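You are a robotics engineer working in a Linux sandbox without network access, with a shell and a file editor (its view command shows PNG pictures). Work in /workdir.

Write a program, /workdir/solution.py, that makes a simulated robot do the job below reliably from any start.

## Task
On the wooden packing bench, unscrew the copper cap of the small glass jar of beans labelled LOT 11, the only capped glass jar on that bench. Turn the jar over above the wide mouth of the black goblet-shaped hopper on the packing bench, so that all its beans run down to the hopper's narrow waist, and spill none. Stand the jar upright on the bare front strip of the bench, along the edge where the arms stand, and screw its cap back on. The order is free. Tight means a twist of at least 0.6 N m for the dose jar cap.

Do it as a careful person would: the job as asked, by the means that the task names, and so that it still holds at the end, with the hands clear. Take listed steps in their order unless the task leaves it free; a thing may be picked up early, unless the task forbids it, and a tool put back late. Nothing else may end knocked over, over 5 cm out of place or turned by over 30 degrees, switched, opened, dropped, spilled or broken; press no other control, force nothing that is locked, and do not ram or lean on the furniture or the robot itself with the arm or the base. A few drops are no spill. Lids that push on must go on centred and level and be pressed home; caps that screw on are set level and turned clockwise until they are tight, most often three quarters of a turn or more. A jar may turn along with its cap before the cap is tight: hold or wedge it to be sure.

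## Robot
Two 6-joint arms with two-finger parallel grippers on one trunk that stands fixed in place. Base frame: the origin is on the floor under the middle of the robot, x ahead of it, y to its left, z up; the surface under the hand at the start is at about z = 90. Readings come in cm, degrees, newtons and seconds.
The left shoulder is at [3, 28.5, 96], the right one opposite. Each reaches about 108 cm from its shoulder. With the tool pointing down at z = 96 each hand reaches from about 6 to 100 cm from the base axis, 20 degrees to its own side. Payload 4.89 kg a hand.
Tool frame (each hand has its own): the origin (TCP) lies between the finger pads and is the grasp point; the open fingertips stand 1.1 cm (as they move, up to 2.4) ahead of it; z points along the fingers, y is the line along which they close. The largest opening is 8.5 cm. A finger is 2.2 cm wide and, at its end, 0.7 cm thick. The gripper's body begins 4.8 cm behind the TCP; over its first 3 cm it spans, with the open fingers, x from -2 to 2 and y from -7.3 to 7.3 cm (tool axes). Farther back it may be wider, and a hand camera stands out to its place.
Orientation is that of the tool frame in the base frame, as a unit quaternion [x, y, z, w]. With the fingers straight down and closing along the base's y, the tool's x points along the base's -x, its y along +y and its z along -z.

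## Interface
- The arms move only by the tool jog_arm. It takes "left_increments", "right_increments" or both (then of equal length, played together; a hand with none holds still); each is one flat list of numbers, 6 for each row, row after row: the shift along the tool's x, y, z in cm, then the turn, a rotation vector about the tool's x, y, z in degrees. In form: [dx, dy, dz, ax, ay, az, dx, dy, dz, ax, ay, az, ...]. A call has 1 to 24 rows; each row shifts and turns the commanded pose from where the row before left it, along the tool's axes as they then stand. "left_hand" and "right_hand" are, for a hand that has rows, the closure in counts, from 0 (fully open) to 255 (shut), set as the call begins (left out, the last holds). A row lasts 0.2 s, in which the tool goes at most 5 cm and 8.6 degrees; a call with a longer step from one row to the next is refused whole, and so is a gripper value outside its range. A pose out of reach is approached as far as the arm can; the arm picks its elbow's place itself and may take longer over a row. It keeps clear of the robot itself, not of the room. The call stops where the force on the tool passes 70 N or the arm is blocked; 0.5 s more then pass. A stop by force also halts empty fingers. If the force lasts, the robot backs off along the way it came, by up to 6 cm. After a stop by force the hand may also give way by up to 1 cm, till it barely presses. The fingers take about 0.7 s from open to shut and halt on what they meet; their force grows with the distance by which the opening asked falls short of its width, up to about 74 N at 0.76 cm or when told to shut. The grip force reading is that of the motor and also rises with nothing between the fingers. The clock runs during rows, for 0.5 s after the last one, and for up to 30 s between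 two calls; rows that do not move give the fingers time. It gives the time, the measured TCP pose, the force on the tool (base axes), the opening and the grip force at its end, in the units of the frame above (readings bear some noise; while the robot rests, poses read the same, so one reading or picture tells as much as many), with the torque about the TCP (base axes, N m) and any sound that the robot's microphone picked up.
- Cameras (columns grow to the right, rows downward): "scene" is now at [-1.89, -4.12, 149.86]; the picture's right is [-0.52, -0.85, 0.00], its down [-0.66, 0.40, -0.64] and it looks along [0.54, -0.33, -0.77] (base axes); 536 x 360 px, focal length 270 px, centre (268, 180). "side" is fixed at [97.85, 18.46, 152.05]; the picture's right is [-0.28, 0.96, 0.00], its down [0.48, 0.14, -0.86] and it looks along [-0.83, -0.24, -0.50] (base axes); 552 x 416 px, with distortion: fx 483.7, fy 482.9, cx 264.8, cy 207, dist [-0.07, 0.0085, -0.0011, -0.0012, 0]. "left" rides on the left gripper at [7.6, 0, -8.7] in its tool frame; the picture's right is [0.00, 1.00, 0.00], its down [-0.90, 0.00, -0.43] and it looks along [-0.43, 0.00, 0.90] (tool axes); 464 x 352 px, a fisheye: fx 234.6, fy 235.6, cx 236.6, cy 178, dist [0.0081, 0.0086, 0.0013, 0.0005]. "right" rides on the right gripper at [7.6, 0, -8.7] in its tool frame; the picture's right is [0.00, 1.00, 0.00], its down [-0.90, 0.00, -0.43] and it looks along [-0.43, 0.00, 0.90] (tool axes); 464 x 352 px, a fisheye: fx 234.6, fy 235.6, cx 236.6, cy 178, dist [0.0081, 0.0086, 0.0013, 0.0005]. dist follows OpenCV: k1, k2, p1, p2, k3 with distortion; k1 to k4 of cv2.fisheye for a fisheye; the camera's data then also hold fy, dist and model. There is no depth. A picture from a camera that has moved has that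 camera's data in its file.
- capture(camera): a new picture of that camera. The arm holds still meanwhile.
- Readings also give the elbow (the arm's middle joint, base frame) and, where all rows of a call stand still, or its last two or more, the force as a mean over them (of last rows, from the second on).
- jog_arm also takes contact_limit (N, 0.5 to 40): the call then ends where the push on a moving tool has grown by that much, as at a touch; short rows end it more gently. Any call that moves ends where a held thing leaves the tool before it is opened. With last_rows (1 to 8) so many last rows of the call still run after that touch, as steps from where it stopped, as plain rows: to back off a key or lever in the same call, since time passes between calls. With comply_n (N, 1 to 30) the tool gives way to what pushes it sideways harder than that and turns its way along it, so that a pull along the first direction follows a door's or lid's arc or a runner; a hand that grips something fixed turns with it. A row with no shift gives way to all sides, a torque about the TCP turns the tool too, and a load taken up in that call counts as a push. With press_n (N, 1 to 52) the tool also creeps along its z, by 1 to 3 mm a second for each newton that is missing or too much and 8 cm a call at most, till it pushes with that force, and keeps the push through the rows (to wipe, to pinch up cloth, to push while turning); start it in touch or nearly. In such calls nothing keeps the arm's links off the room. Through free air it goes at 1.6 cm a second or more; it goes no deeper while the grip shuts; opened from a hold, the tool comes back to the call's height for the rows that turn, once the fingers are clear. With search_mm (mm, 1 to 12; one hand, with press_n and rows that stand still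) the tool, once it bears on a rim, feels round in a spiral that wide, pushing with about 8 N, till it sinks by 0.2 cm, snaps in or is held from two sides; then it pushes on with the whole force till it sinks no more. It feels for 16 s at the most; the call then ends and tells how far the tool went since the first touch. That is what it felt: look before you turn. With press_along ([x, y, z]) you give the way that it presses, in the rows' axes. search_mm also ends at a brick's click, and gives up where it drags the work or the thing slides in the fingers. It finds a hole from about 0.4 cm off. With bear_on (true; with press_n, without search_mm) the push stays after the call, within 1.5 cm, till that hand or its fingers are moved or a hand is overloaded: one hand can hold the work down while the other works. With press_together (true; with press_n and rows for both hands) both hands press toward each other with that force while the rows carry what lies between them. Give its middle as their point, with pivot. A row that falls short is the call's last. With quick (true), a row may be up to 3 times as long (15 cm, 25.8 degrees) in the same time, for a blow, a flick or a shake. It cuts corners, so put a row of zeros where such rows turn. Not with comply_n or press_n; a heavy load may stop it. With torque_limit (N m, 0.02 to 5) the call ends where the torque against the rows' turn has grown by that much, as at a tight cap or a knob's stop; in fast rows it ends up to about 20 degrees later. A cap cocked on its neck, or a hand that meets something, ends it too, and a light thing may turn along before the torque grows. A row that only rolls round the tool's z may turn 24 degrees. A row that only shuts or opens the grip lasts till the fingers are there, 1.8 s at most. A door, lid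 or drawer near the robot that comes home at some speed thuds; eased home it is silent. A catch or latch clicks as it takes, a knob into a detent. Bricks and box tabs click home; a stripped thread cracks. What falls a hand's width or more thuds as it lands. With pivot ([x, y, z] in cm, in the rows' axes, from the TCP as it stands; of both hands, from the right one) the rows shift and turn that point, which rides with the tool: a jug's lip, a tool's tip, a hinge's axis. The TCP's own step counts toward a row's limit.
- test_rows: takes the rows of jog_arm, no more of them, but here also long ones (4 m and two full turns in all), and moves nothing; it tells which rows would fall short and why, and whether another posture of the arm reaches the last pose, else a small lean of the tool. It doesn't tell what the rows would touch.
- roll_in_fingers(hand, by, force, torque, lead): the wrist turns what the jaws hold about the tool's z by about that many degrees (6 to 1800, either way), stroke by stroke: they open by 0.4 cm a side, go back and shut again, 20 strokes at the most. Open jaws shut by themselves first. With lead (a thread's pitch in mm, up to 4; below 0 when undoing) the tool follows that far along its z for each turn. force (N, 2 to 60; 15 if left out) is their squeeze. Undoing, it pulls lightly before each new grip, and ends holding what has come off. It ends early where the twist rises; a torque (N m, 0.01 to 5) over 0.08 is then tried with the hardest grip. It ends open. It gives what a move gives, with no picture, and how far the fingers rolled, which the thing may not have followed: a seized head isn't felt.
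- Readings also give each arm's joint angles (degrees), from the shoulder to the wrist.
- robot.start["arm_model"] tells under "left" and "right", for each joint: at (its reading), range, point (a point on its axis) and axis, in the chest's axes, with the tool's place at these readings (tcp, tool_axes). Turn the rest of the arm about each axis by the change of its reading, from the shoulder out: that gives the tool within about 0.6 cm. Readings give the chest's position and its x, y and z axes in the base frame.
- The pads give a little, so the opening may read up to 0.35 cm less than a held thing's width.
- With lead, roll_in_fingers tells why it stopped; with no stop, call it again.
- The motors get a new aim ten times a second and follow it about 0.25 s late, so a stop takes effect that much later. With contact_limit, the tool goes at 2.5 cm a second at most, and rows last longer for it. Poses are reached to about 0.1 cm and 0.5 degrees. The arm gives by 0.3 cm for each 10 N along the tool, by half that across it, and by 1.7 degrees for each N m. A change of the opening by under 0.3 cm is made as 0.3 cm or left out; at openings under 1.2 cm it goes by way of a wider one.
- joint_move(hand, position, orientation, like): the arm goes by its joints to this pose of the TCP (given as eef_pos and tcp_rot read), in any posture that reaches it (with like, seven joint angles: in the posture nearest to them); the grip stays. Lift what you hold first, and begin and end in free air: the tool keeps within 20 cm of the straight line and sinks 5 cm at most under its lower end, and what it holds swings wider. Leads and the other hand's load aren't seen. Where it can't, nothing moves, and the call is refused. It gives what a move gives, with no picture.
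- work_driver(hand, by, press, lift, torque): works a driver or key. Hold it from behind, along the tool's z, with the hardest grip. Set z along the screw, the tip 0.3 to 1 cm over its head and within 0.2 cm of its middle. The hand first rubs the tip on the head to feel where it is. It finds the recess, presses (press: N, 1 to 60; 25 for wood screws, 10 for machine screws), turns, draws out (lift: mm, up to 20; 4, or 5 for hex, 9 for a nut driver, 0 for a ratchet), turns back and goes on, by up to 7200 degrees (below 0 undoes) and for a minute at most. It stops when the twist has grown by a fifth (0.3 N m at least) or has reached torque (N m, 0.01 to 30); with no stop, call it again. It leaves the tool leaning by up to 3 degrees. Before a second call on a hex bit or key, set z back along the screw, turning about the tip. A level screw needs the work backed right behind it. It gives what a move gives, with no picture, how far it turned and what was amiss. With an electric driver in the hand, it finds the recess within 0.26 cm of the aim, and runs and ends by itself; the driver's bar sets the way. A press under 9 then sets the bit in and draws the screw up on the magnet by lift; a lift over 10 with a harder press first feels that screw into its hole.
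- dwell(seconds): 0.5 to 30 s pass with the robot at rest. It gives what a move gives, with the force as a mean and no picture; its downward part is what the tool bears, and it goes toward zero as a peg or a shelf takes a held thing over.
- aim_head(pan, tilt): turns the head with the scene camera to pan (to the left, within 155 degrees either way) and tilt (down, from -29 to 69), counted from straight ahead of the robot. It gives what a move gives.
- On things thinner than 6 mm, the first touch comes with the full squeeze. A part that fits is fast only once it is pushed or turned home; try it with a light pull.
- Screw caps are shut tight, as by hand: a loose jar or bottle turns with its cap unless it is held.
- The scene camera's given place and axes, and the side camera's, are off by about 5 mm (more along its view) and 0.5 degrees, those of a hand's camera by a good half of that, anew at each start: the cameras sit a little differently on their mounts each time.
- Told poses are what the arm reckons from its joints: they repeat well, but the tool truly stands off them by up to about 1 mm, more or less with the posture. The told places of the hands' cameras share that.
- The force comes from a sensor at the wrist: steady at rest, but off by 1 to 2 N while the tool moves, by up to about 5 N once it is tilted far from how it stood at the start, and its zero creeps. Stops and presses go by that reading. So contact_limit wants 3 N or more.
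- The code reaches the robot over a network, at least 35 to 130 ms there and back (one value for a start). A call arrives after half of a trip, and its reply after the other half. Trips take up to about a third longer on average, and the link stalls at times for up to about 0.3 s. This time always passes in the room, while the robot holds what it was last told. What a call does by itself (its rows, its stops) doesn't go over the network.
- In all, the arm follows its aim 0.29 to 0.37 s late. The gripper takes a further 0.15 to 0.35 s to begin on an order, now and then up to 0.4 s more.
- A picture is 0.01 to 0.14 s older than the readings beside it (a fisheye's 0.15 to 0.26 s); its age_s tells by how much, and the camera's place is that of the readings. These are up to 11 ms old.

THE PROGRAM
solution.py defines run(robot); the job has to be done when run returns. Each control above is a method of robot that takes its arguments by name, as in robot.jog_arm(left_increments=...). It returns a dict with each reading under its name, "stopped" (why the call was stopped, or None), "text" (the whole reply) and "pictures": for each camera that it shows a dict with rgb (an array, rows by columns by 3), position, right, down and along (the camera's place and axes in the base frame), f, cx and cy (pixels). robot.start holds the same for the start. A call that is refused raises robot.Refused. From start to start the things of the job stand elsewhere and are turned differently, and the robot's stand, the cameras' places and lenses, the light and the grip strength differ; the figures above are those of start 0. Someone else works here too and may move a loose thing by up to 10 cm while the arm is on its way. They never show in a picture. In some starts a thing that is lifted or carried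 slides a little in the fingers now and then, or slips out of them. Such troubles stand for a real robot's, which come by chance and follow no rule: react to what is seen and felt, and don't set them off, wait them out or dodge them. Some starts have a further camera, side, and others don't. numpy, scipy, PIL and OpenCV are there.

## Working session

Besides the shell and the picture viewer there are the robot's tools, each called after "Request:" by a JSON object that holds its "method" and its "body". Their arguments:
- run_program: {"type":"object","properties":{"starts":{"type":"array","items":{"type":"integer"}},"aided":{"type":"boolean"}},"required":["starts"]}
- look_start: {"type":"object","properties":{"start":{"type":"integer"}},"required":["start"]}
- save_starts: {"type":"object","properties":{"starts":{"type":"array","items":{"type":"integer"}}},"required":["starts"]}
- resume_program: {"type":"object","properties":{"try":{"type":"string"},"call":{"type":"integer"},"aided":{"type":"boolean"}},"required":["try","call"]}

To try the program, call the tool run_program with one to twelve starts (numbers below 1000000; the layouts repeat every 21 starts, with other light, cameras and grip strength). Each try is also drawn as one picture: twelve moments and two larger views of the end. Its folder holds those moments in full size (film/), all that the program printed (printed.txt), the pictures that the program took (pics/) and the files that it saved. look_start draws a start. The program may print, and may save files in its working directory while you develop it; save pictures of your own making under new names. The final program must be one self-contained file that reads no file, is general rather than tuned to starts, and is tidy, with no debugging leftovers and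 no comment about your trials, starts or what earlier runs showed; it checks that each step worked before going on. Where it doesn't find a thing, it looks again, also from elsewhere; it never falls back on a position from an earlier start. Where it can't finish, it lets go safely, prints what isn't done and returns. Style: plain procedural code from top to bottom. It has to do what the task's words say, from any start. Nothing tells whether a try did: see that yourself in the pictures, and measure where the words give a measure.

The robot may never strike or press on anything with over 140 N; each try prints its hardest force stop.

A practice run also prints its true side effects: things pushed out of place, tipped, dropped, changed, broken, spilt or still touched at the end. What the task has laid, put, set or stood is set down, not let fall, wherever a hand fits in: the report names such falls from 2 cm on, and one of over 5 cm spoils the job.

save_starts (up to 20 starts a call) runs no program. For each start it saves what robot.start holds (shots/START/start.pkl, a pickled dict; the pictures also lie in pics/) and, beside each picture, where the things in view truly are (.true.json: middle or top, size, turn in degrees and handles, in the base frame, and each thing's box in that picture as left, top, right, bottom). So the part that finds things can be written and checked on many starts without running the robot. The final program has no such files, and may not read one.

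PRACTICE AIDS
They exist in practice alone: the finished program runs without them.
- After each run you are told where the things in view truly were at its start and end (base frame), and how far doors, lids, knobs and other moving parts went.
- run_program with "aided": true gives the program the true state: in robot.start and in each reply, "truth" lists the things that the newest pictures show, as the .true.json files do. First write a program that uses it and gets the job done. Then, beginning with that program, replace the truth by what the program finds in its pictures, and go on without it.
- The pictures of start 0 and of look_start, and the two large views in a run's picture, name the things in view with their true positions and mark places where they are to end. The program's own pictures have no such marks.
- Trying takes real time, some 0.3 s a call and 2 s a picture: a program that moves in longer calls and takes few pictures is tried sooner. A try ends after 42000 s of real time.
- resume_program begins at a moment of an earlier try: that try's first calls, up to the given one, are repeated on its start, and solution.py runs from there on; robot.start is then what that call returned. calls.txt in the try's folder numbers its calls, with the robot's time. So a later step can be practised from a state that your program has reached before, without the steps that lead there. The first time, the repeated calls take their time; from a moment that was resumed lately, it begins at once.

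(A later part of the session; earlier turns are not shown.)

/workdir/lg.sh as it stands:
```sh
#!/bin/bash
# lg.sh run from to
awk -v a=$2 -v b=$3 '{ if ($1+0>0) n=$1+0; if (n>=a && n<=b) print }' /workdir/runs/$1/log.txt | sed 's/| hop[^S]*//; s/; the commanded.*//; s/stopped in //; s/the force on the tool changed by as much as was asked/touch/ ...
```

```bash
cd /workdir && ./lg.sh 022_start116 20 200 | cut -c1-230; cat runs/022_start116/printed.txt | tail -20
```

```text
20 t36.1 grip<stand_jar<clamp_jar<open_jar l [39.91  7.93 93.41] F [-0.5, -1.2, -0.5] Tz 0.2  | jar [39.7, 8.0, 93.7] y89.0 t0 rel [ 0.21  0.01 -0.3 ] w7.55 | cap [39.7, 8.0, 97.1] y89.0 t0 w8.51 
21 t37.1 move<stand_jar<clamp_jar<open_jar l [39.83  7.99 93.42] F [-0.7, -1.1, -0.5] Tz 0.21  | jar [39.7, 8.0, 93.7] y89.0 t0 rel [ 0.23  0.04 -0.2 ] w7.55 | cap [39.7, 8.0, 97.1] y89.0 t0 w8.51 
22 t39.4 grip<stand_jar<clamp_jar<open_jar l [39.83  8.04 93.43] F [-0.8, -1.3, -0.4] Tz 0.25  | jar [39.8, 8.0, 93.8] y89.0 t0 rel [ 0.35  0.05 -0.12] w5.18 | cap [39.8, 8.0, 97.1] y89.0 t0 w8.51 
23 t43.1 move<clamp_jar<open_jar r [ 39.9    7.99 113.96] F [-0.2, 0.2, -0.2] Tz -0.01  | jar [39.8, 8.0, 93.8] y89.0 t0 rel [ 0.36  0.04 -0.13] w5.15 | cap [39.8, 8.0, 97.1] y89.0 t0 w8.51 
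24 t44.5 grip<clamp_jar<open_jar l [39.84  8.02 93.42] F [-0.5, -1.3, -0.6] Tz 0.24  | jar [39.8, 8.0, 93.7] y89.0 t0 rel [ 0.26  0.03 -0.11] w7.55 | cap [39.8, 8.0, 97.1] y89.0 t0 w8.51 
25 t46.7 move<centre<clamp_jar<open_jar r [ 39.95   7.98 101.47] F [-0.1, -0.5, 0.6] Tz 0.0  | jar [39.8, 8.0, 93.7] y89.0 t0 rel [ 0.26  0.03 -0.1 ] w7.55 | cap [39.8, 8.0, 97.1] y89.0 t0 rel [-0.14 -0.06  4.37] w8.51 
26 t48.9 feel<centre<clamp_jar<open_jar r [39.86  8.06 98.48] F [0.3, 0.4, 0.5] Tz 0.01  | jar [39.8, 8.0, 93.7] y89.0 t0 rel [ 0.26  0.04 -0.11] w7.55 | cap [39.8, 8.0, 97.1] y89.0 t0 rel [-0.08  0.04  1.38] w8.51 
27 t51.2 grip<centre<clamp_jar<open_jar r [39.87  8.06 98.5 ] F [0.3, 0.4, 0.6] Tz 0.0  | jar [39.8, 8.0, 93.7] y89.0 t0 rel [ 0.26  0.04 -0.11] w7.55 | cap [39.8, 8.0, 97.1] y89.0 t0 rel [-0.09  0.04  1.4 ] w6.24 
28 t53.0 grip<centre<clamp_jar<open_jar r [39.86  8.06 98.5 ] F [0.2, 0.7, 0.4] Tz 0.01  | jar [39.8, 8.0, 93.7] y89.0 t0 rel [ 0.26  0.04 -0.1 ] w7.55 | cap [39.8, 8.0, 97.1] y89.0 t0 rel [-0.08  0.04  1.4 ] w8.48 
29 t56.2 move<centre<clamp_jar<open_jar r [39.86  8.06 98.47] F [0.2, -0.3, 1.1] Tz 0.0  | jar [39.8, 8.0, 93.7] y89.0 t0 rel [ 0.26  0.04 -0.11] w7.55 | cap [39.8, 8.0, 97.1] y89.0 t0 rel [0.02 0.08 1.37] w8.48 
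30 t58.7 grip<centre<clamp_jar<open_jar r [39.85  8.06 98.49] F [-0.1, -0.4, 0.9] Tz -0.01  | jar [39.8, 8.1, 93.8] y89.0 t0 rel [ 0.35 -0.05 -0.17] w7.55 | cap [39.8, 8.1, 97.1] y89.0 t0 rel [-0.07  0.04  1.39] w6.14 
31 t60.1 grip<clamp_jar<open_jar r [39.85  8.06 98.5 ] F [0.2, -0.5, 0.8] Tz 0.0  | jar [39.8, 8.1, 93.7] y89.0 t0 rel [ 0.25 -0.05 -0.13] w7.55 | cap [39.8, 8.1, 97.1] y89.0 t0 rel [-0.07  0.04  1.4 ] w7.52 
32 t62.6 grip<clamp_jar<open_jar l [39.82  8.03 93.42] F [-0.9, -1.7, -0.7] Tz 0.28  | jar [39.8, 8.0, 93.8] y89.0 t0 rel [ 0.36  0.03 -0.12] w5.15 | cap [39.8, 8.0, 97.1] y89.0 t0 rel [0.03 0.08 1.4 ] w7.52 
33 t63.6 grip<start_stroke<unscrew<open_jar r [39.85  8.06 98.5 ] F [0.0, -0.5, 0.8] Tz -0.01  | jar [39.8, 8.0, 93.8] y89.0 t0 rel [ 0.36  0.03 -0.12] w5.15 | cap [39.8, 8.0, 97.1] y89.0 t0 rel [0.03 0.08 1.4 ] w7.52 
34 t64.6 move<start_stroke<unscrew<open_jar r [39.91  7.93 98.37] F [0.1, 0.3, 0.0] Tz -0.01  | jar [39.8, 8.0, 93.8] y89.0 t0 rel [ 0.36  0.04 -0.13] w5.15 | cap [39.8, 8.0, 97.1] y89.0 t0 rel [-0.11  0.07  1.27] w7.52 
35 t66.9 grip<start_stroke<unscrew<open_jar r [39.87  7.95 98.41] F [-0.7, -0.6, 0.3] Tz -0.03  | jar [39.8, 8.0, 93.8] y89.0 t0 rel [ 0.36  0.05 -0.13] w5.15 | cap [39.8, 8.0, 97.1] y89.0 t0 rel [-0.08  0.04  1.31] w6.14 
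36 t70.3 twist<unscrew<open_jar r [39.91  8.   98.51] F [-0.2, 1.6, -0.2] Tz -0.06  | jar [39.8, 8.0, 93.8] y89.0 t0 rel [ 0.35  0.01 -0.13] w5.15 | cap [39.8, 8.0, 97.2] y178.0 t0 rel [-0.1  -0.05  1.31] w6.14 
37 t71.7 grip<start_stroke<unscrew<open_jar r [39.89  7.96 98.5 ] F [0.1, -0.3, 0.1] Tz -0.01  | jar [39.8, 8.0, 93.8] y88.0 t0 rel [ 0.36  0.03 -0.12] w5.15 | cap [39.8, 8.0, 97.2] y178.0 t0 rel [-0.07 -0.07  1.3 ] w7.52 
38 t74.9 move<start_stroke<unscrew<open_jar r [39.89  7.96 98.5 ] F [-0.4, 0.2, 0.4] Tz -0.02  | jar [39.8, 8.0, 93.8] y88.0 t0 rel [ 0.36  0.03 -0.12] w5.15 | cap [39.8, 8.0, 97.2] y178.0 t0 rel [-0.07  0.07  1.3 ] w7.52 
39 t77.4 grip<start_stroke<unscrew<open_jar r [39.87  7.95 98.54] F [-0.1, 0.0, 0.0] Tz -0.01  | jar [39.8, 8.0, 93.8] y88.0 t0 rel [ 0.36  0.05 -0.13] w5.15 | cap [39.8, 8.0, 97.2] y178.0 t0 rel [-0.07  0.04  1.34] w6.24 
40 t80.0 twist<unscrew<open_jar r [39.87  8.   98.67] F [0.5, 3.2, 0.3] Tz -0.08  | jar [39.8, 8.0, 93.8] y89.0 t0 rel [ 0.35 -0.   -0.13] w5.15 | cap [39.8, 8.0, 97.3] y-92.0 t0 rel [-0.06 -0.03  1.37] w6.24 
41 t81.6 grip<start_stroke<unscrew<open_jar r [39.87  8.   98.68] F [0.0, 0.5, -0.1] Tz -0.01  | jar [39.8, 8.0, 93.8] y88.0 t0 rel [ 0.36  0.04 -0.12] w5.15 | cap [39.8, 8.0, 97.3] y-92.0 t0 rel [-0.06 -0.03  1.38] w7.49 
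42 t84.8 move<start_stroke<unscrew<open_jar r [39.86  8.01 98.63] F [0.2, 0.1, 0.2] Tz -0.01  | jar [39.8, 8.0, 93.8] y88.0 t0 rel [ 0.35  0.04 -0.12] w5.15 | cap [39.8, 8.0, 97.3] y-92.0 t0 rel [-0.01  0.06  1.33] w7.49 
43 t87.1 grip<start_stroke<unscrew<open_jar r [39.87  7.99 98.67] F [-1.0, 0.1, 0.6] Tz -0.02  | jar [39.8, 8.0, 93.8] y88.0 t0 rel [ 0.34  0.04 -0.16] w5.15 | cap [39.8, 8.0, 97.3] y-92.0 t0 rel [-0.03  0.06  1.37] w6.14 
44 t89.8 twist<unscrew<open_jar r [39.87  8.01 98.76] F [-0.2, 1.3, 1.0] Tz -0.08  | jar [39.8, 8.0, 93.8] y88.0 t0 rel [ 0.34  0.03 -0.14] w5.15 | cap [39.8, 8.0, 97.4] y-2.0 t0 rel [-0.06 -0.02  1.36] w6.14 
45 t91.2 grip<start_stroke<unscrew<open_jar r [39.87  8.01 98.77] F [0.0, 0.2, 0.9] Tz -0.02  | jar [39.8, 8.0, 93.8] y88.0 t0 rel [ 0.35  0.04 -0.13] w5.15 | cap [39.8, 8.0, 97.4] y-2.0 t0 rel [-0.06 -0.02  1.37] w7.52 
46 t94.4 move<start_stroke<unscrew<open_jar r [39.88  8.02 98.72] F [-0.2, -0.2, 0.2] Tz -0.01  | jar [39.8, 8.0, 93.8] y88.0 t0 rel [ 0.35  0.04 -0.13] w5.15 | cap [39.8, 8.0, 97.4] y-2.0 t0 rel [-0.01  0.08  1.32] w7.52 
47 t96.7 grip<start_stroke<unscrew<open_jar r [39.86  8.   98.75] F [-0.6, -0.6, 0.0] Tz -0.02  | jar [39.8, 8.0, 93.8] y88.0 t0 rel [ 0.34  0.05 -0.15] w5.15 | cap [39.8, 8.0, 97.4] y-2.0 t0 rel [-0.02  0.05  1.35] w6.24 
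48 t99.3 twist<unscrew<open_jar r [39.86  8.03 98.84] F [0.8, 0.7, 0.3] Tz -0.02  | jar [39.8, 8.0, 93.8] y88.0 t0 rel [ 0.35  0.04 -0.12] w5.15 | cap [39.8, 8.0, 97.5] y88.0 t0 rel [-0.07  0.    1.34] w6.24 
49 t101.3 feel<unscrew<open_jar r [ 39.93   8.01 100.58] F [0.3, 0.6, 0.2] Tz -0.02  | jar [39.8, 8.0, 93.8] y88.0 t0 rel [ 0.35  0.04 -0.12] w5.15 | cap [39.9, 8.0, 99.3] y88.0 t0 rel [-0.03 -0.    1.28] w6.24 
PRINT FAULT lift
50 t102.7 grip<drop<lay_cap<open_jar r [ 39.93   8.01 100.58] F [0.1, 0.5, 0.3] Tz -0.02  | jar [39.8, 8.0, 93.8] y88.0 t0 rel [ 0.35  0.04 -0.12] w5.15 | cap [39.8, 8.0, 97.4] y88.0 t0 rel [-0.12 -0.04  3.18] w8.48 
PRINT Trying again: forced.
51 t103.7 grip<open_jar r [ 39.93   8.01 100.58] F [0.2, 0.6, 0.1] Tz -0.02  | jar [39.8, 8.0, 93.8] y88.0 t0 rel [ 0.35  0.04 -0.12] w5.15 | cap [39.8, 8.0, 97.4] y88.0 t0 rel [-0.12 -0.04  3.18] w8.48 
52 t105.1 move<rise<rise<locate_cap<open_jar r [ 39.89   7.93 107.99] F [0.2, 0.3, 0.0] Tz -0.03  | jar [39.8, 8.0, 93.8] y88.0 t0 rel [ 0.35  0.04 -0.12] w5.15 | cap [39.8, 8.0, 97.4] y88.0 t0 w8.48 
53 t106.3 move<locate_cap<open_jar r [ 39.9    8.01 108.01] F [0.7, 0.3, -0.1] Tz -0.02  | jar [39.8, 8.0, 93.8] y88.0 t0 rel [ 0.35  0.04 -0.12] w5.15 | cap [39.8, 8.0, 97.4] y88.0 t0 w8.48 
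  SEE 6 locate_cap find_cap None err None score 0.31
  SEE 7 locate_cap find_cap [40.14  8.26 97.5 ] err [0.34 0.26] score 0.60
55 t108.3 move<rise<rise<park_right<clamp_jar<open_jar r [ 39.91   8.01 121.98] F [-0.2, 0.5, 0.4] Tz -0.01  | jar [39.8, 8.0, 93.8] y88.0 t0 rel [ 0.35  0.03 -0.11] w5.15 | cap [39.8, 8.0, 97.4] y88.0 t0 w8.48 
56 t111.9 move<park_right<clamp_jar<open_jar r [ 35.99 -51.95 121.99] F [-0.1, 0.4, -0.2] Tz -0.01  | jar [39.8, 8.0, 93.8] y88.0 t0 rel [ 0.35  0.04 -0.12] w5.15 | cap [39.8, 8.0, 97.4] y88.0 t0 w8.48 
57 t113.1 move<rise<rise<stand_jar<clamp_jar<open_jar l [39.9   8.03 95.36] F [-0.7, -1.2, -1.9] Tz 0.22  | jar [39.9, 8.0, 95.7] y88.0 t0 rel [ 0.33  0.03 -0.09] w5.15 | cap [39.9, 8.0, 99.3] y88.0 t0 w8.48 
58 t114.1 move<stand_jar<clamp_jar<open_jar l [39.89  8.03 95.36] F [-0.5, -1.2, -1.8] Tz 0.2  | jar [39.9, 8.0, 95.7] y89.0 t1 rel [ 0.33  0.03 -0.08] w5.15 | cap [39.9, 8.0, 99.3] y88.0 t1 w8.48 
59 t116.8 feel<stand_jar<clamp_jar<open_jar l [39.81  8.04 93.45] F [0.4, -1.2, -0.3] Tz 0.19  | jar [39.8, 8.1, 93.8] y89.0 t1 rel [ 0.33 -0.05 -0.13] w5.15 | cap [39.8, 8.1, 97.4] y88.0 t1 w8.48 STOP row 10 (left hand): touch
60 t118.4 grip<stand_jar<clamp_jar<open_jar l [39.82  8.04 93.46] F [-0.1, -1.0, -0.7] Tz 0.18  | jar [39.8, 8.1, 93.7] y89.0 t0 rel [ 0.22 -0.05 -0.11] w7.52 | cap [39.8, 8.1, 97.4] y88.0 t0 w8.48 
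61 t119.4 move<stand_jar<clamp_jar<open_jar l [39.88  7.93 93.34] F [-0.7, -1.2, -0.7] Tz 0.22  | jar [39.8, 8.1, 93.7] y89.0 t0 rel [ 0.3  -0.13 -0.24] w7.52 | cap [39.8, 8.1, 97.4] y88.0 t0 w8.48 
62 t121.7 grip<stand_jar<clamp_jar<open_jar l [39.87  7.93 93.35] F [-0.4, -1.0, -0.6] Tz 0.18  | jar [39.7, 8.0, 93.8] y88.0 t0 rel [ 0.38 -0.   -0.31] w5.12 | cap [39.7, 8.0, 97.4] y87.0 t0 w8.48 
63 t125.5 move<clamp_jar<open_jar r [ 39.84   8.01 113.98] F [-0.4, 0.1, 0.6] Tz 0.0  | jar [39.7, 8.0, 93.8] y88.0 t0 rel [ 0.38  0.01 -0.3 ] w5.12 | cap [39.7, 8.0, 97.4] y87.0 t0 w8.48 
64 t126.9 grip<clamp_jar<open_jar l [39.88  7.94 93.35] F [-0.5, -1.0, -0.5] Tz 0.2  | jar [39.7, 8.0, 93.7] y88.0 t0 rel [ 0.28  0.01 -0.28] w7.52 | cap [39.7, 8.0, 97.4] y87.0 t0 w8.48 
65 t128.9 move<centre<clamp_jar<open_jar r [ 39.92   7.99 101.51] F [0.3, 0.5, 0.7] Tz 0.0  | jar [39.7, 8.0, 93.7] y88.0 t0 rel [ 0.28  0.01 -0.28] w7.52 | cap [39.7, 8.0, 97.4] y87.0 t0 rel [-0.22 -0.09  4.11] w8.48 
66 t131.1 feel<centre<clamp_jar<open_jar r [39.94  8.01 98.36] F [0.5, 0.5, 0.5] Tz 0.0  | jar [39.7, 8.0, 93.7] y88.0 t0 rel [ 0.28  0.02 -0.28] w7.52 | cap [39.7, 8.0, 97.4] y87.0 t0 rel [-0.23 -0.09  0.96] w8.48 
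67 t133.4 grip<centre<clamp_jar<open_jar r [39.94  8.02 98.38] F [0.5, 0.7, 0.8] Tz 0.0  | jar [39.8, 8.0, 93.8] y88.0 t0 rel [ 0.4  -0.02 -0.22] w7.52 | cap [39.8, 7.9, 97.4] y87.0 t0 rel [-0.18  0.05  0.98] w6.24 
68 t135.0 grip<centre<clamp_jar<open_jar r [39.94  8.02 98.38] F [0.3, 0.3, 0.4] Tz 0.0  | jar [39.6, 8.2, 93.7] y88.0 t0 rel [ 0.23 -0.13 -0.43] w7.52 | cap [39.6, 8.2, 97.4] y87.0 t0 rel [-0.25 -0.3   0.98] w8.48 
69 t138.2 move<centre<clamp_jar<open_jar r [39.81  8.   98.48] F [-0.1, 0.4, 0.4] Tz -0.02  | jar [39.6, 8.2, 93.7] y88.0 t0 rel [ 0.23 -0.13 -0.44] w7.52 | cap [39.6, 8.2, 97.4] y87.0 t0 rel [-0.26  0.11  1.08] w8.48 
70 t140.7 grip<centre<clamp_jar<open_jar r [39.81  8.   98.5 ] F [-0.5, -0.2, 0.3] Tz -0.01  | jar [39.7, 8.2, 93.8] y88.0 t0 rel [ 0.35 -0.16 -0.38] w7.52 | cap [39.7, 8.2, 97.4] y87.0 t0 rel [-0.22  0.02  1.1 ] w6.14 
71 t142.3 grip<clamp_jar<open_jar r [39.81  8.   98.5 ] F [-0.4, 0.2, 0.2] Tz -0.01  | jar [39.7, 8.2, 93.7] y88.0 t0 rel [ 0.26 -0.16 -0.35] w7.52 | cap [39.7, 8.2, 97.4] y87.0 t0 rel [-0.22  0.02  1.1 ] w7.52 
72 t144.9 grip<clamp_jar<open_jar l [39.87  7.95 93.36] F [-0.7, -0.8, -0.4] Tz 0.18  | jar [39.6, 8.1, 93.8] y86.0 t0 rel [ 0.33 -0.04 -0.42] w5.12 | cap [39.6, 8.0, 97.4] y86.0 t0 rel [-0.07  0.19  1.11] w7.52 
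73 t145.9 grip<start_stroke<screw_tight<screw_tight<open_jar r [39.81  8.   98.51] F [0.1, 0.3, 0.0] Tz -0.01  | jar [39.6, 8.1, 93.8] y86.0 t0 rel [ 0.33 -0.04 -0.42] w5.12 | cap [39.6, 8.0, 97.4] y86.0 t0 rel [-0.07  0.19  1.11]
74 t149.2 move<start_stroke<screw_tight<screw_tight<open_jar r [39.85  7.97 98.91] F [0.4, 0.3, 0.0] Tz -0.02  | jar [39.6, 8.1, 93.8] y86.0 t0 rel [ 0.33 -0.04 -0.42] w5.12 | cap [39.6, 8.0, 97.4] y86.0 t0 rel [-0.21 -0.13  1.51]
75 t151.4 grip<start_stroke<screw_tight<screw_tight<open_jar r [39.85  8.03 99.  ] F [0.4, 3.3, 1.4] Tz -0.04  | jar [39.6, 8.0, 93.8] y86.0 t0 rel [ 0.33 -0.   -0.43] w5.12 | cap [39.6, 8.0, 97.4] y86.0 t0 rel [-0.25 -0.07  1.6 ]
76 t152.6 feel<lower_cap<lower_cap<screw_tight<screw_tight<open_jar r [39.87  8.04 98.99] F [-0.1, 0.6, 1.1] Tz -0.01  | jar [39.6, 8.0, 93.8] y86.0 t0 rel [ 0.33 -0.   -0.43] w5.12 | cap [39.6, 8.0, 97.4] y86.0 t0 rel [-0.26 -0.0
77 t156.4 twist<screw_tight<screw_tight<open_jar r [39.82  7.85 98.9 ] F [-3.1, -4.8, 2.8] Tz 0.06  | jar [39.7, 8.1, 93.8] y86.0 t0 rel [ 0.32 -0.01 -0.39] w5.12 | cap [39.7, 8.1, 97.3] y-4.0 t0 rel [-0.28  0.01  1.6 ] w6.24 
78 t158.6 grip<start_stroke<screw_tight<screw_tight<open_jar r [39.79  7.8  98.88] F [0.1, 0.0, 0.3] Tz -0.02  | jar [39.6, 8.0, 93.8] y86.0 t0 rel [ 0.34 -0.04 -0.4 ] w5.12 | cap [39.6, 8.0, 97.3] y-4.0 t0 rel [-0.25  0.09  1.58]
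79 t161.8 move<start_stroke<screw_tight<screw_tight<open_jar r [39.99  8.15 98.75] F [0.0, 0.2, 0.3] Tz -0.01  | jar [39.6, 8.0, 93.8] y86.0 t0 rel [ 0.33 -0.02 -0.41] w5.12 | cap [39.6, 8.0, 97.3] y-4.0 t0 rel [-0.43 -0.02  1.45]
80 t164.1 grip<start_stroke<screw_tight<screw_tight<open_jar r [40.01  8.13 98.78] F [0.1, 0.2, 2.6] Tz -0.02  | jar [39.6, 8.0, 93.8] y86.0 t0 rel [ 0.34 -0.01 -0.39] w5.12 | cap [39.6, 8.0, 97.3] y-4.0 t0 rel [-0.44 -0.05  1.48]
81 t167.9 twist<screw_tight<screw_tight<open_jar r [39.88  7.9  98.7 ] F [-2.4, -10.0, 4.6] Tz 0.08  | jar [39.7, 8.2, 93.8] y86.0 t0 rel [ 0.31  0.01 -0.37] w5.12 | cap [39.7, 8.2, 97.2] y-94.0 t0 rel [-0.37  0.04  1.5 ] w6.14 
82 t170.9 grip<start_stroke<screw_tight<screw_tight<open_jar r [39.77  7.65 98.73] F [0.0, 0.0, 0.4] Tz -0.02  | jar [39.6, 8.0, 93.8] y86.0 t0 rel [ 0.33  0.   -0.42] w5.12 | cap [39.6, 8.0, 97.2] y-94.0 t0 rel [-0.41  0.01  1.52
83 t174.1 move<start_stroke<screw_tight<screw_tight<open_jar r [40.11  8.51 98.49] F [-0.3, 0.2, 0.5] Tz -0.02  | jar [39.6, 8.0, 93.8] y86.0 t0 rel [ 0.32  0.   -0.41] w5.12 | cap [39.6, 8.0, 97.2] y-94.0 t0 rel [-0.68  0.28  1.2
84 t176.4 grip<start_stroke<screw_tight<screw_tight<open_jar r [40.19  8.35 98.51] F [1.7, -4.5, 2.8] Tz 0.02  | jar [39.6, 8.1, 93.8] y86.0 t0 rel [ 0.35 -0.   -0.35] w5.12 | cap [39.6, 8.1, 97.2] y-94.0 t0 rel [-0.65  0.01  1.31
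85 t179.7 twist<screw_tight<screw_tight<open_jar r [40.1   7.94 98.46] F [0.0, -0.9, 0.4] Tz -0.43  | jar [39.6, 8.4, 93.8] y87.0 t0 rel [ 0.3   0.02 -0.4 ] w5.12 | cap [39.6, 8.4, 97.2] y-163.0 t0 rel [-0.69  0.04  1.25] w6.24 ST
86 t180.9 twist<screw_tight<screw_tight<open_jar r [40.05  7.94 98.46] F [-0.9, -1.5, 0.0] Tz 0.44  | jar [39.6, 8.4, 93.8] y85.0 t1 rel [ 0.32  0.01 -0.36] w5.12 | cap [39.6, 8.4, 97.2] y-165.0 t1 rel [-0.65  0.03  1.26] w6.24 
87 t182.1 twist<screw_tight<screw_tight<open_jar r [40.05  7.96 98.44] F [-1.7, -3.7, 0.3] Tz 0.6  | jar [39.6, 8.4, 93.8] y85.0 t1 rel [ 0.31  0.04 -0.36] w5.12 | cap [39.6, 8.5, 97.2] y-169.0 t1 rel [-0.72  0.01  1.23] w6.24 
88 t183.3 twist<screw_tight<screw_tight<open_jar r [40.05  7.95 98.44] F [-1.3, -3.7, 0.6] Tz 0.78  | jar [39.6, 8.4, 93.8] y85.0 t1 rel [ 0.31  0.06 -0.38] w5.12 | cap [39.6, 8.5, 97.2] y-172.0 t1 rel [-0.72  0.06  1.23] w6.24 
89 t184.5 twist<screw_tight<screw_tight<open_jar r [40.04  7.93 98.44] F [-3.9, -3.8, 1.5] Tz 0.94  | jar [39.6, 8.4, 93.8] y85.0 t1 rel [ 0.3   0.06 -0.39] w5.12 | cap [39.7, 8.5, 97.2] y-176.0 t1 rel [-0.68 -0.01  1.23] w6.24 
90 t185.7 twist<screw_tight<screw_tight<open_jar r [39.97  7.84 98.44] F [-3.6, -4.6, 1.2] Tz 1.1  | jar [39.6, 8.4, 93.8] y84.0 t1 rel [ 0.31  0.05 -0.4 ] w5.12 | cap [39.7, 8.4, 97.1] y-180.0 t1 rel [-0.63 -0.02  1.33] w6.24 
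91 t187.9 grip<start_stroke<unscrew<open_jar r [39.95  7.83 98.44] F [0.2, 0.3, 0.2] Tz -0.02  | jar [39.6, 8.4, 93.8] y86.0 t0 rel [ 0.32  0.01 -0.37] w5.12 | cap [39.6, 8.4, 97.1] y-178.0 t0 rel [-0.68  0.04  1.33] w7.49 
92 t188.9 move<start_stroke<unscrew<open_jar r [40.03  8.12 98.46] F [0.3, 0.3, 0.5] Tz -0.02  | jar [39.6, 8.4, 93.8] y86.0 t0 rel [ 0.32  0.02 -0.36] w5.12 | cap [39.6, 8.4, 97.1] y-178.0 t0 rel [-0.41  0.3   1.36] w7.49 
93 t191.2 grip<start_stroke<unscrew<open_jar r [39.9   8.08 98.49] F [-3.9, -2.5, 1.0] Tz -0.02  | jar [39.7, 8.5, 93.8] y86.0 t0 rel [ 0.3   0.   -0.42] w5.12 | cap [39.7, 8.5, 97.1] y-178.0 t0 rel [-0.46  0.04  1.39] w6.21 
94 t194.7 twist<unscrew<open_jar r [40.04  8.32 98.61] F [1.4, 8.0, -0.2] Tz -0.09  | jar [39.6, 8.2, 93.8] y86.0 t0 rel [ 0.32  0.05 -0.38] w5.12 | cap [39.6, 8.2, 97.3] y-88.0 t0 rel [-0.45 -0.03  1.31] w6.21 
95 t197.2 grip<start_stroke<unscrew<open_jar r [40.01  8.36 98.58] F [-0.6, 0.5, 0.3] Tz -0.01  | jar [39.6, 8.4, 93.8] y86.0 t0 rel [ 0.33  0.01 -0.35] w5.12 | cap [39.6, 8.4, 97.2] y-87.0 t0 rel [-0.36 -0.18  1.38] w7.55 
96 t200.2 move<start_stroke<unscrew<open_jar r [39.86  7.86 98.56] F [0.2, 0.5, 0.1] Tz 0.0  | jar [39.6, 8.4, 93.8] y86.0 t0 rel [ 0.33  0.01 -0.35] w5.12 | cap [39.6, 8.4, 97.2] y-87.0 t0 rel [-0.6   0.04  1.36] w7.55 
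97 t202.5 grip<start_stroke<unscrew<open_jar r [39.86  7.85 98.59] F [-0.2, 0.4, 0.3] Tz 0.0  | jar [39.6, 8.4, 93.8] y86.0 t0 rel [ 0.33  0.01 -0.35] w5.12 | cap [39.6, 8.4, 97.2] y-87.0 t0 rel [-0.61  0.04  1.39] w6.21 
98 t205.2 twist<unscrew<open_jar r [40.07  8.22 98.75] F [4.5, 13.9, 0.5] Tz -0.15  | jar [39.5, 8.0, 93.8] y86.0 t1 rel [ 0.31  0.04 -0.33] w5.12 | cap [39.4, 8.0, 97.4] y3.0 t1 rel [-0.72 -0.03  1.34] w6.21 
99 t208.2 grip<start_stroke<unscrew<open_jar r [40.17  8.48 98.72] F [0.7, -0.6, 0.2] Tz -0.01  | jar [39.6, 8.4, 93.8] y86.0 t0 rel [ 0.34  0.01 -0.36] w5.12 | cap [39.6, 8.4, 97.3] y3.0 t0 rel [-0.57 -0.13  1.42] w7.55 
100 t211.4 move<start_stroke<unscrew<open_jar r [39.61  7.33 98.56] F [0.5, 0.8, -0.1] Tz -0.01  | jar [39.6, 8.4, 93.8] y86.0 t0 rel [ 0.34  0.02 -0.36] w5.12 | cap [39.6, 8.4, 97.3] y-11.0 t0 rel [-1.   -0.39  1.25] w7.55 
101 t213.7 grip<start_stroke<unscrew<open_jar r [39.79  7.43 98.77] F [6.7, 4.3, 2.5] Tz -0.05  | jar [39.4, 8.4, 93.8] y86.0 t0 rel [ 0.35 -0.05 -0.4 ] w5.12 | cap [39.4, 8.4, 97.3] y-11.0 t0 rel [-1.06  0.01  1.46] w6.21 
102 t216.4 twist<unscrew<open_jar r [40.05  8.05 98.94] F [14.4, 25.5, -0.1] Tz -0.27  | jar [39.2, 7.7, 93.8] y85.0 t1 rel [ 0.3   0.04 -0.29] w5.12 | cap [39.1, 7.7, 97.5] y79.0 t1 rel [-1.05 -0.01  1.42] w6.21 
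103 t219.4 grip<start_stroke<unscrew<open_jar r [40.43  8.59 98.96] F [0.1, 0.7, 0.2] Tz -0.01  | jar [39.6, 8.4, 93.8] y86.0 t0 rel [ 0.31  0.02 -0.36] w5.12 | cap [39.6, 8.5, 97.4] y79.0 t0 rel [-0.84 -0.21  1.54] w7.52 
104 t222.6 move<start_stroke<unscrew<open_jar r [39.22  6.81 98.6 ] F [7.1, 5.2, 3.0] Tz -0.03  | jar [39.4, 8.3, 93.8] y86.0 t0 rel [ 0.34 -0.05 -0.36] w5.12 | cap [39.4, 8.3, 97.3] y-27.0 t0 rel [-1.33 -0.77  1.26] w7.62 
PRINT Stopped early: the right hand cannot reach [40.  8. 99.].
105 t224.9 grip<let_go r [39.32  6.84 98.58] F [0.1, 0.3, 0.6] Tz -0.01  | jar [39.6, 8.4, 93.8] y86.0 t0 rel [ 0.32  0.01 -0.38] w5.12 | cap [39.6, 8.4, 97.3] y-27.0 t0 rel [-1.36 -0.88  1.24] w8.51 
106 t226.9 move<rise<rise<park_right<let_go r [ 39.33   6.82 121.73] F [0.0, -0.3, -0.1] Tz -0.03  | jar [39.6, 8.4, 93.8] y86.0 t0 rel [ 0.32  0.   -0.37] w5.12 | cap [39.6, 8.4, 97.3] y-27.0 t0 w8.51 
107 t230.5 move<park_right<let_go r [ 36.01 -51.97 122.13] F [0.5, 0.6, 0.0] Tz -0.01  | jar [39.6, 8.4, 93.8] y86.0 t0 rel [ 0.32  0.   -0.37] w5.12 | cap [39.6, 8.4, 97.3] y-27.0 t0 w8.51 
108 t232.1 grip<let_go l [39.84  8.3  93.38] F [-0.6, -1.1, -1.0] Tz 0.19  | jar [39.6, 8.4, 93.7] y86.0 t0 rel [ 0.23  0.   -0.34] w8.48 | cap [39.6, 8.4, 97.3] y-27.0 t0 w8.51 
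109 t233.5 move<let_go l [33.67 10.85 95.43] F [-0.5, -1.3, -1.1] Tz 0.23  | jar [39.6, 8.4, 93.7] y86.0 t0 rel [0.24 0.03 6.64] w8.48 | cap [39.6, 8.4, 97.3] y-27.0 t0 w8.51 
110 t235.7 move<rise<rise<let_go l [ 33.64  10.85 113.96] F [-0.3, -1.3, -1.1] Tz 0.18  | jar [39.6, 8.4, 93.7] y86.0 t0 w8.48 | cap [39.6, 8.4, 97.3] y-27.0 t0 w8.51 
PRINT Not done: unscrew the cap, empty the jar, stand the jar on the strip, screw the cap on.
Trying again: forced.
Stopped early: the right hand cannot reach [40.  8. 99.].
Not done: unscrew the cap, empty the jar, stand the jar on the strip, screw the cap on.
```

```bash
cd /workdir && ls runs/022_start116 && sed -n '76,86p;98,105p' runs/022_start116/calls.txt | cut -c1-600
```

```text
calls.txt
film
film.png
log.txt
pics
printed.txt
s01_locate_hopper_find_edge.pkl
s02_locate_hopper_find_hopper.pkl
s03_locate_jar_find_capped_jar.pkl
s04_take_jar_find_capped_jar.pkl
s05_take_jar_find_capped_jar.pkl
s06_locate_cap_find_cap.pkl
s07_locate_cap_find_cap.pkl
solution.py
76 152.6 s jog_arm
77 156.4 s jog_arm
78 158.6 s jog_arm
79 161.8 s jog_arm
80 164.1 s jog_arm
81 167.9 s jog_arm
82 170.9 s jog_arm
83 174.1 s jog_arm
84 176.4 s jog_arm
85 179.7 s jog_arm
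86 180.9 s jog_arm
98 205.2 s jog_arm
99 208.2 s jog_arm
100 211.4 s jog_arm
101 213.7 s jog_arm
102 216.4 s jog_arm
103 219.4 s jog_arm
104 222.6 s jog_arm
105 224.9 s jog_arm
```

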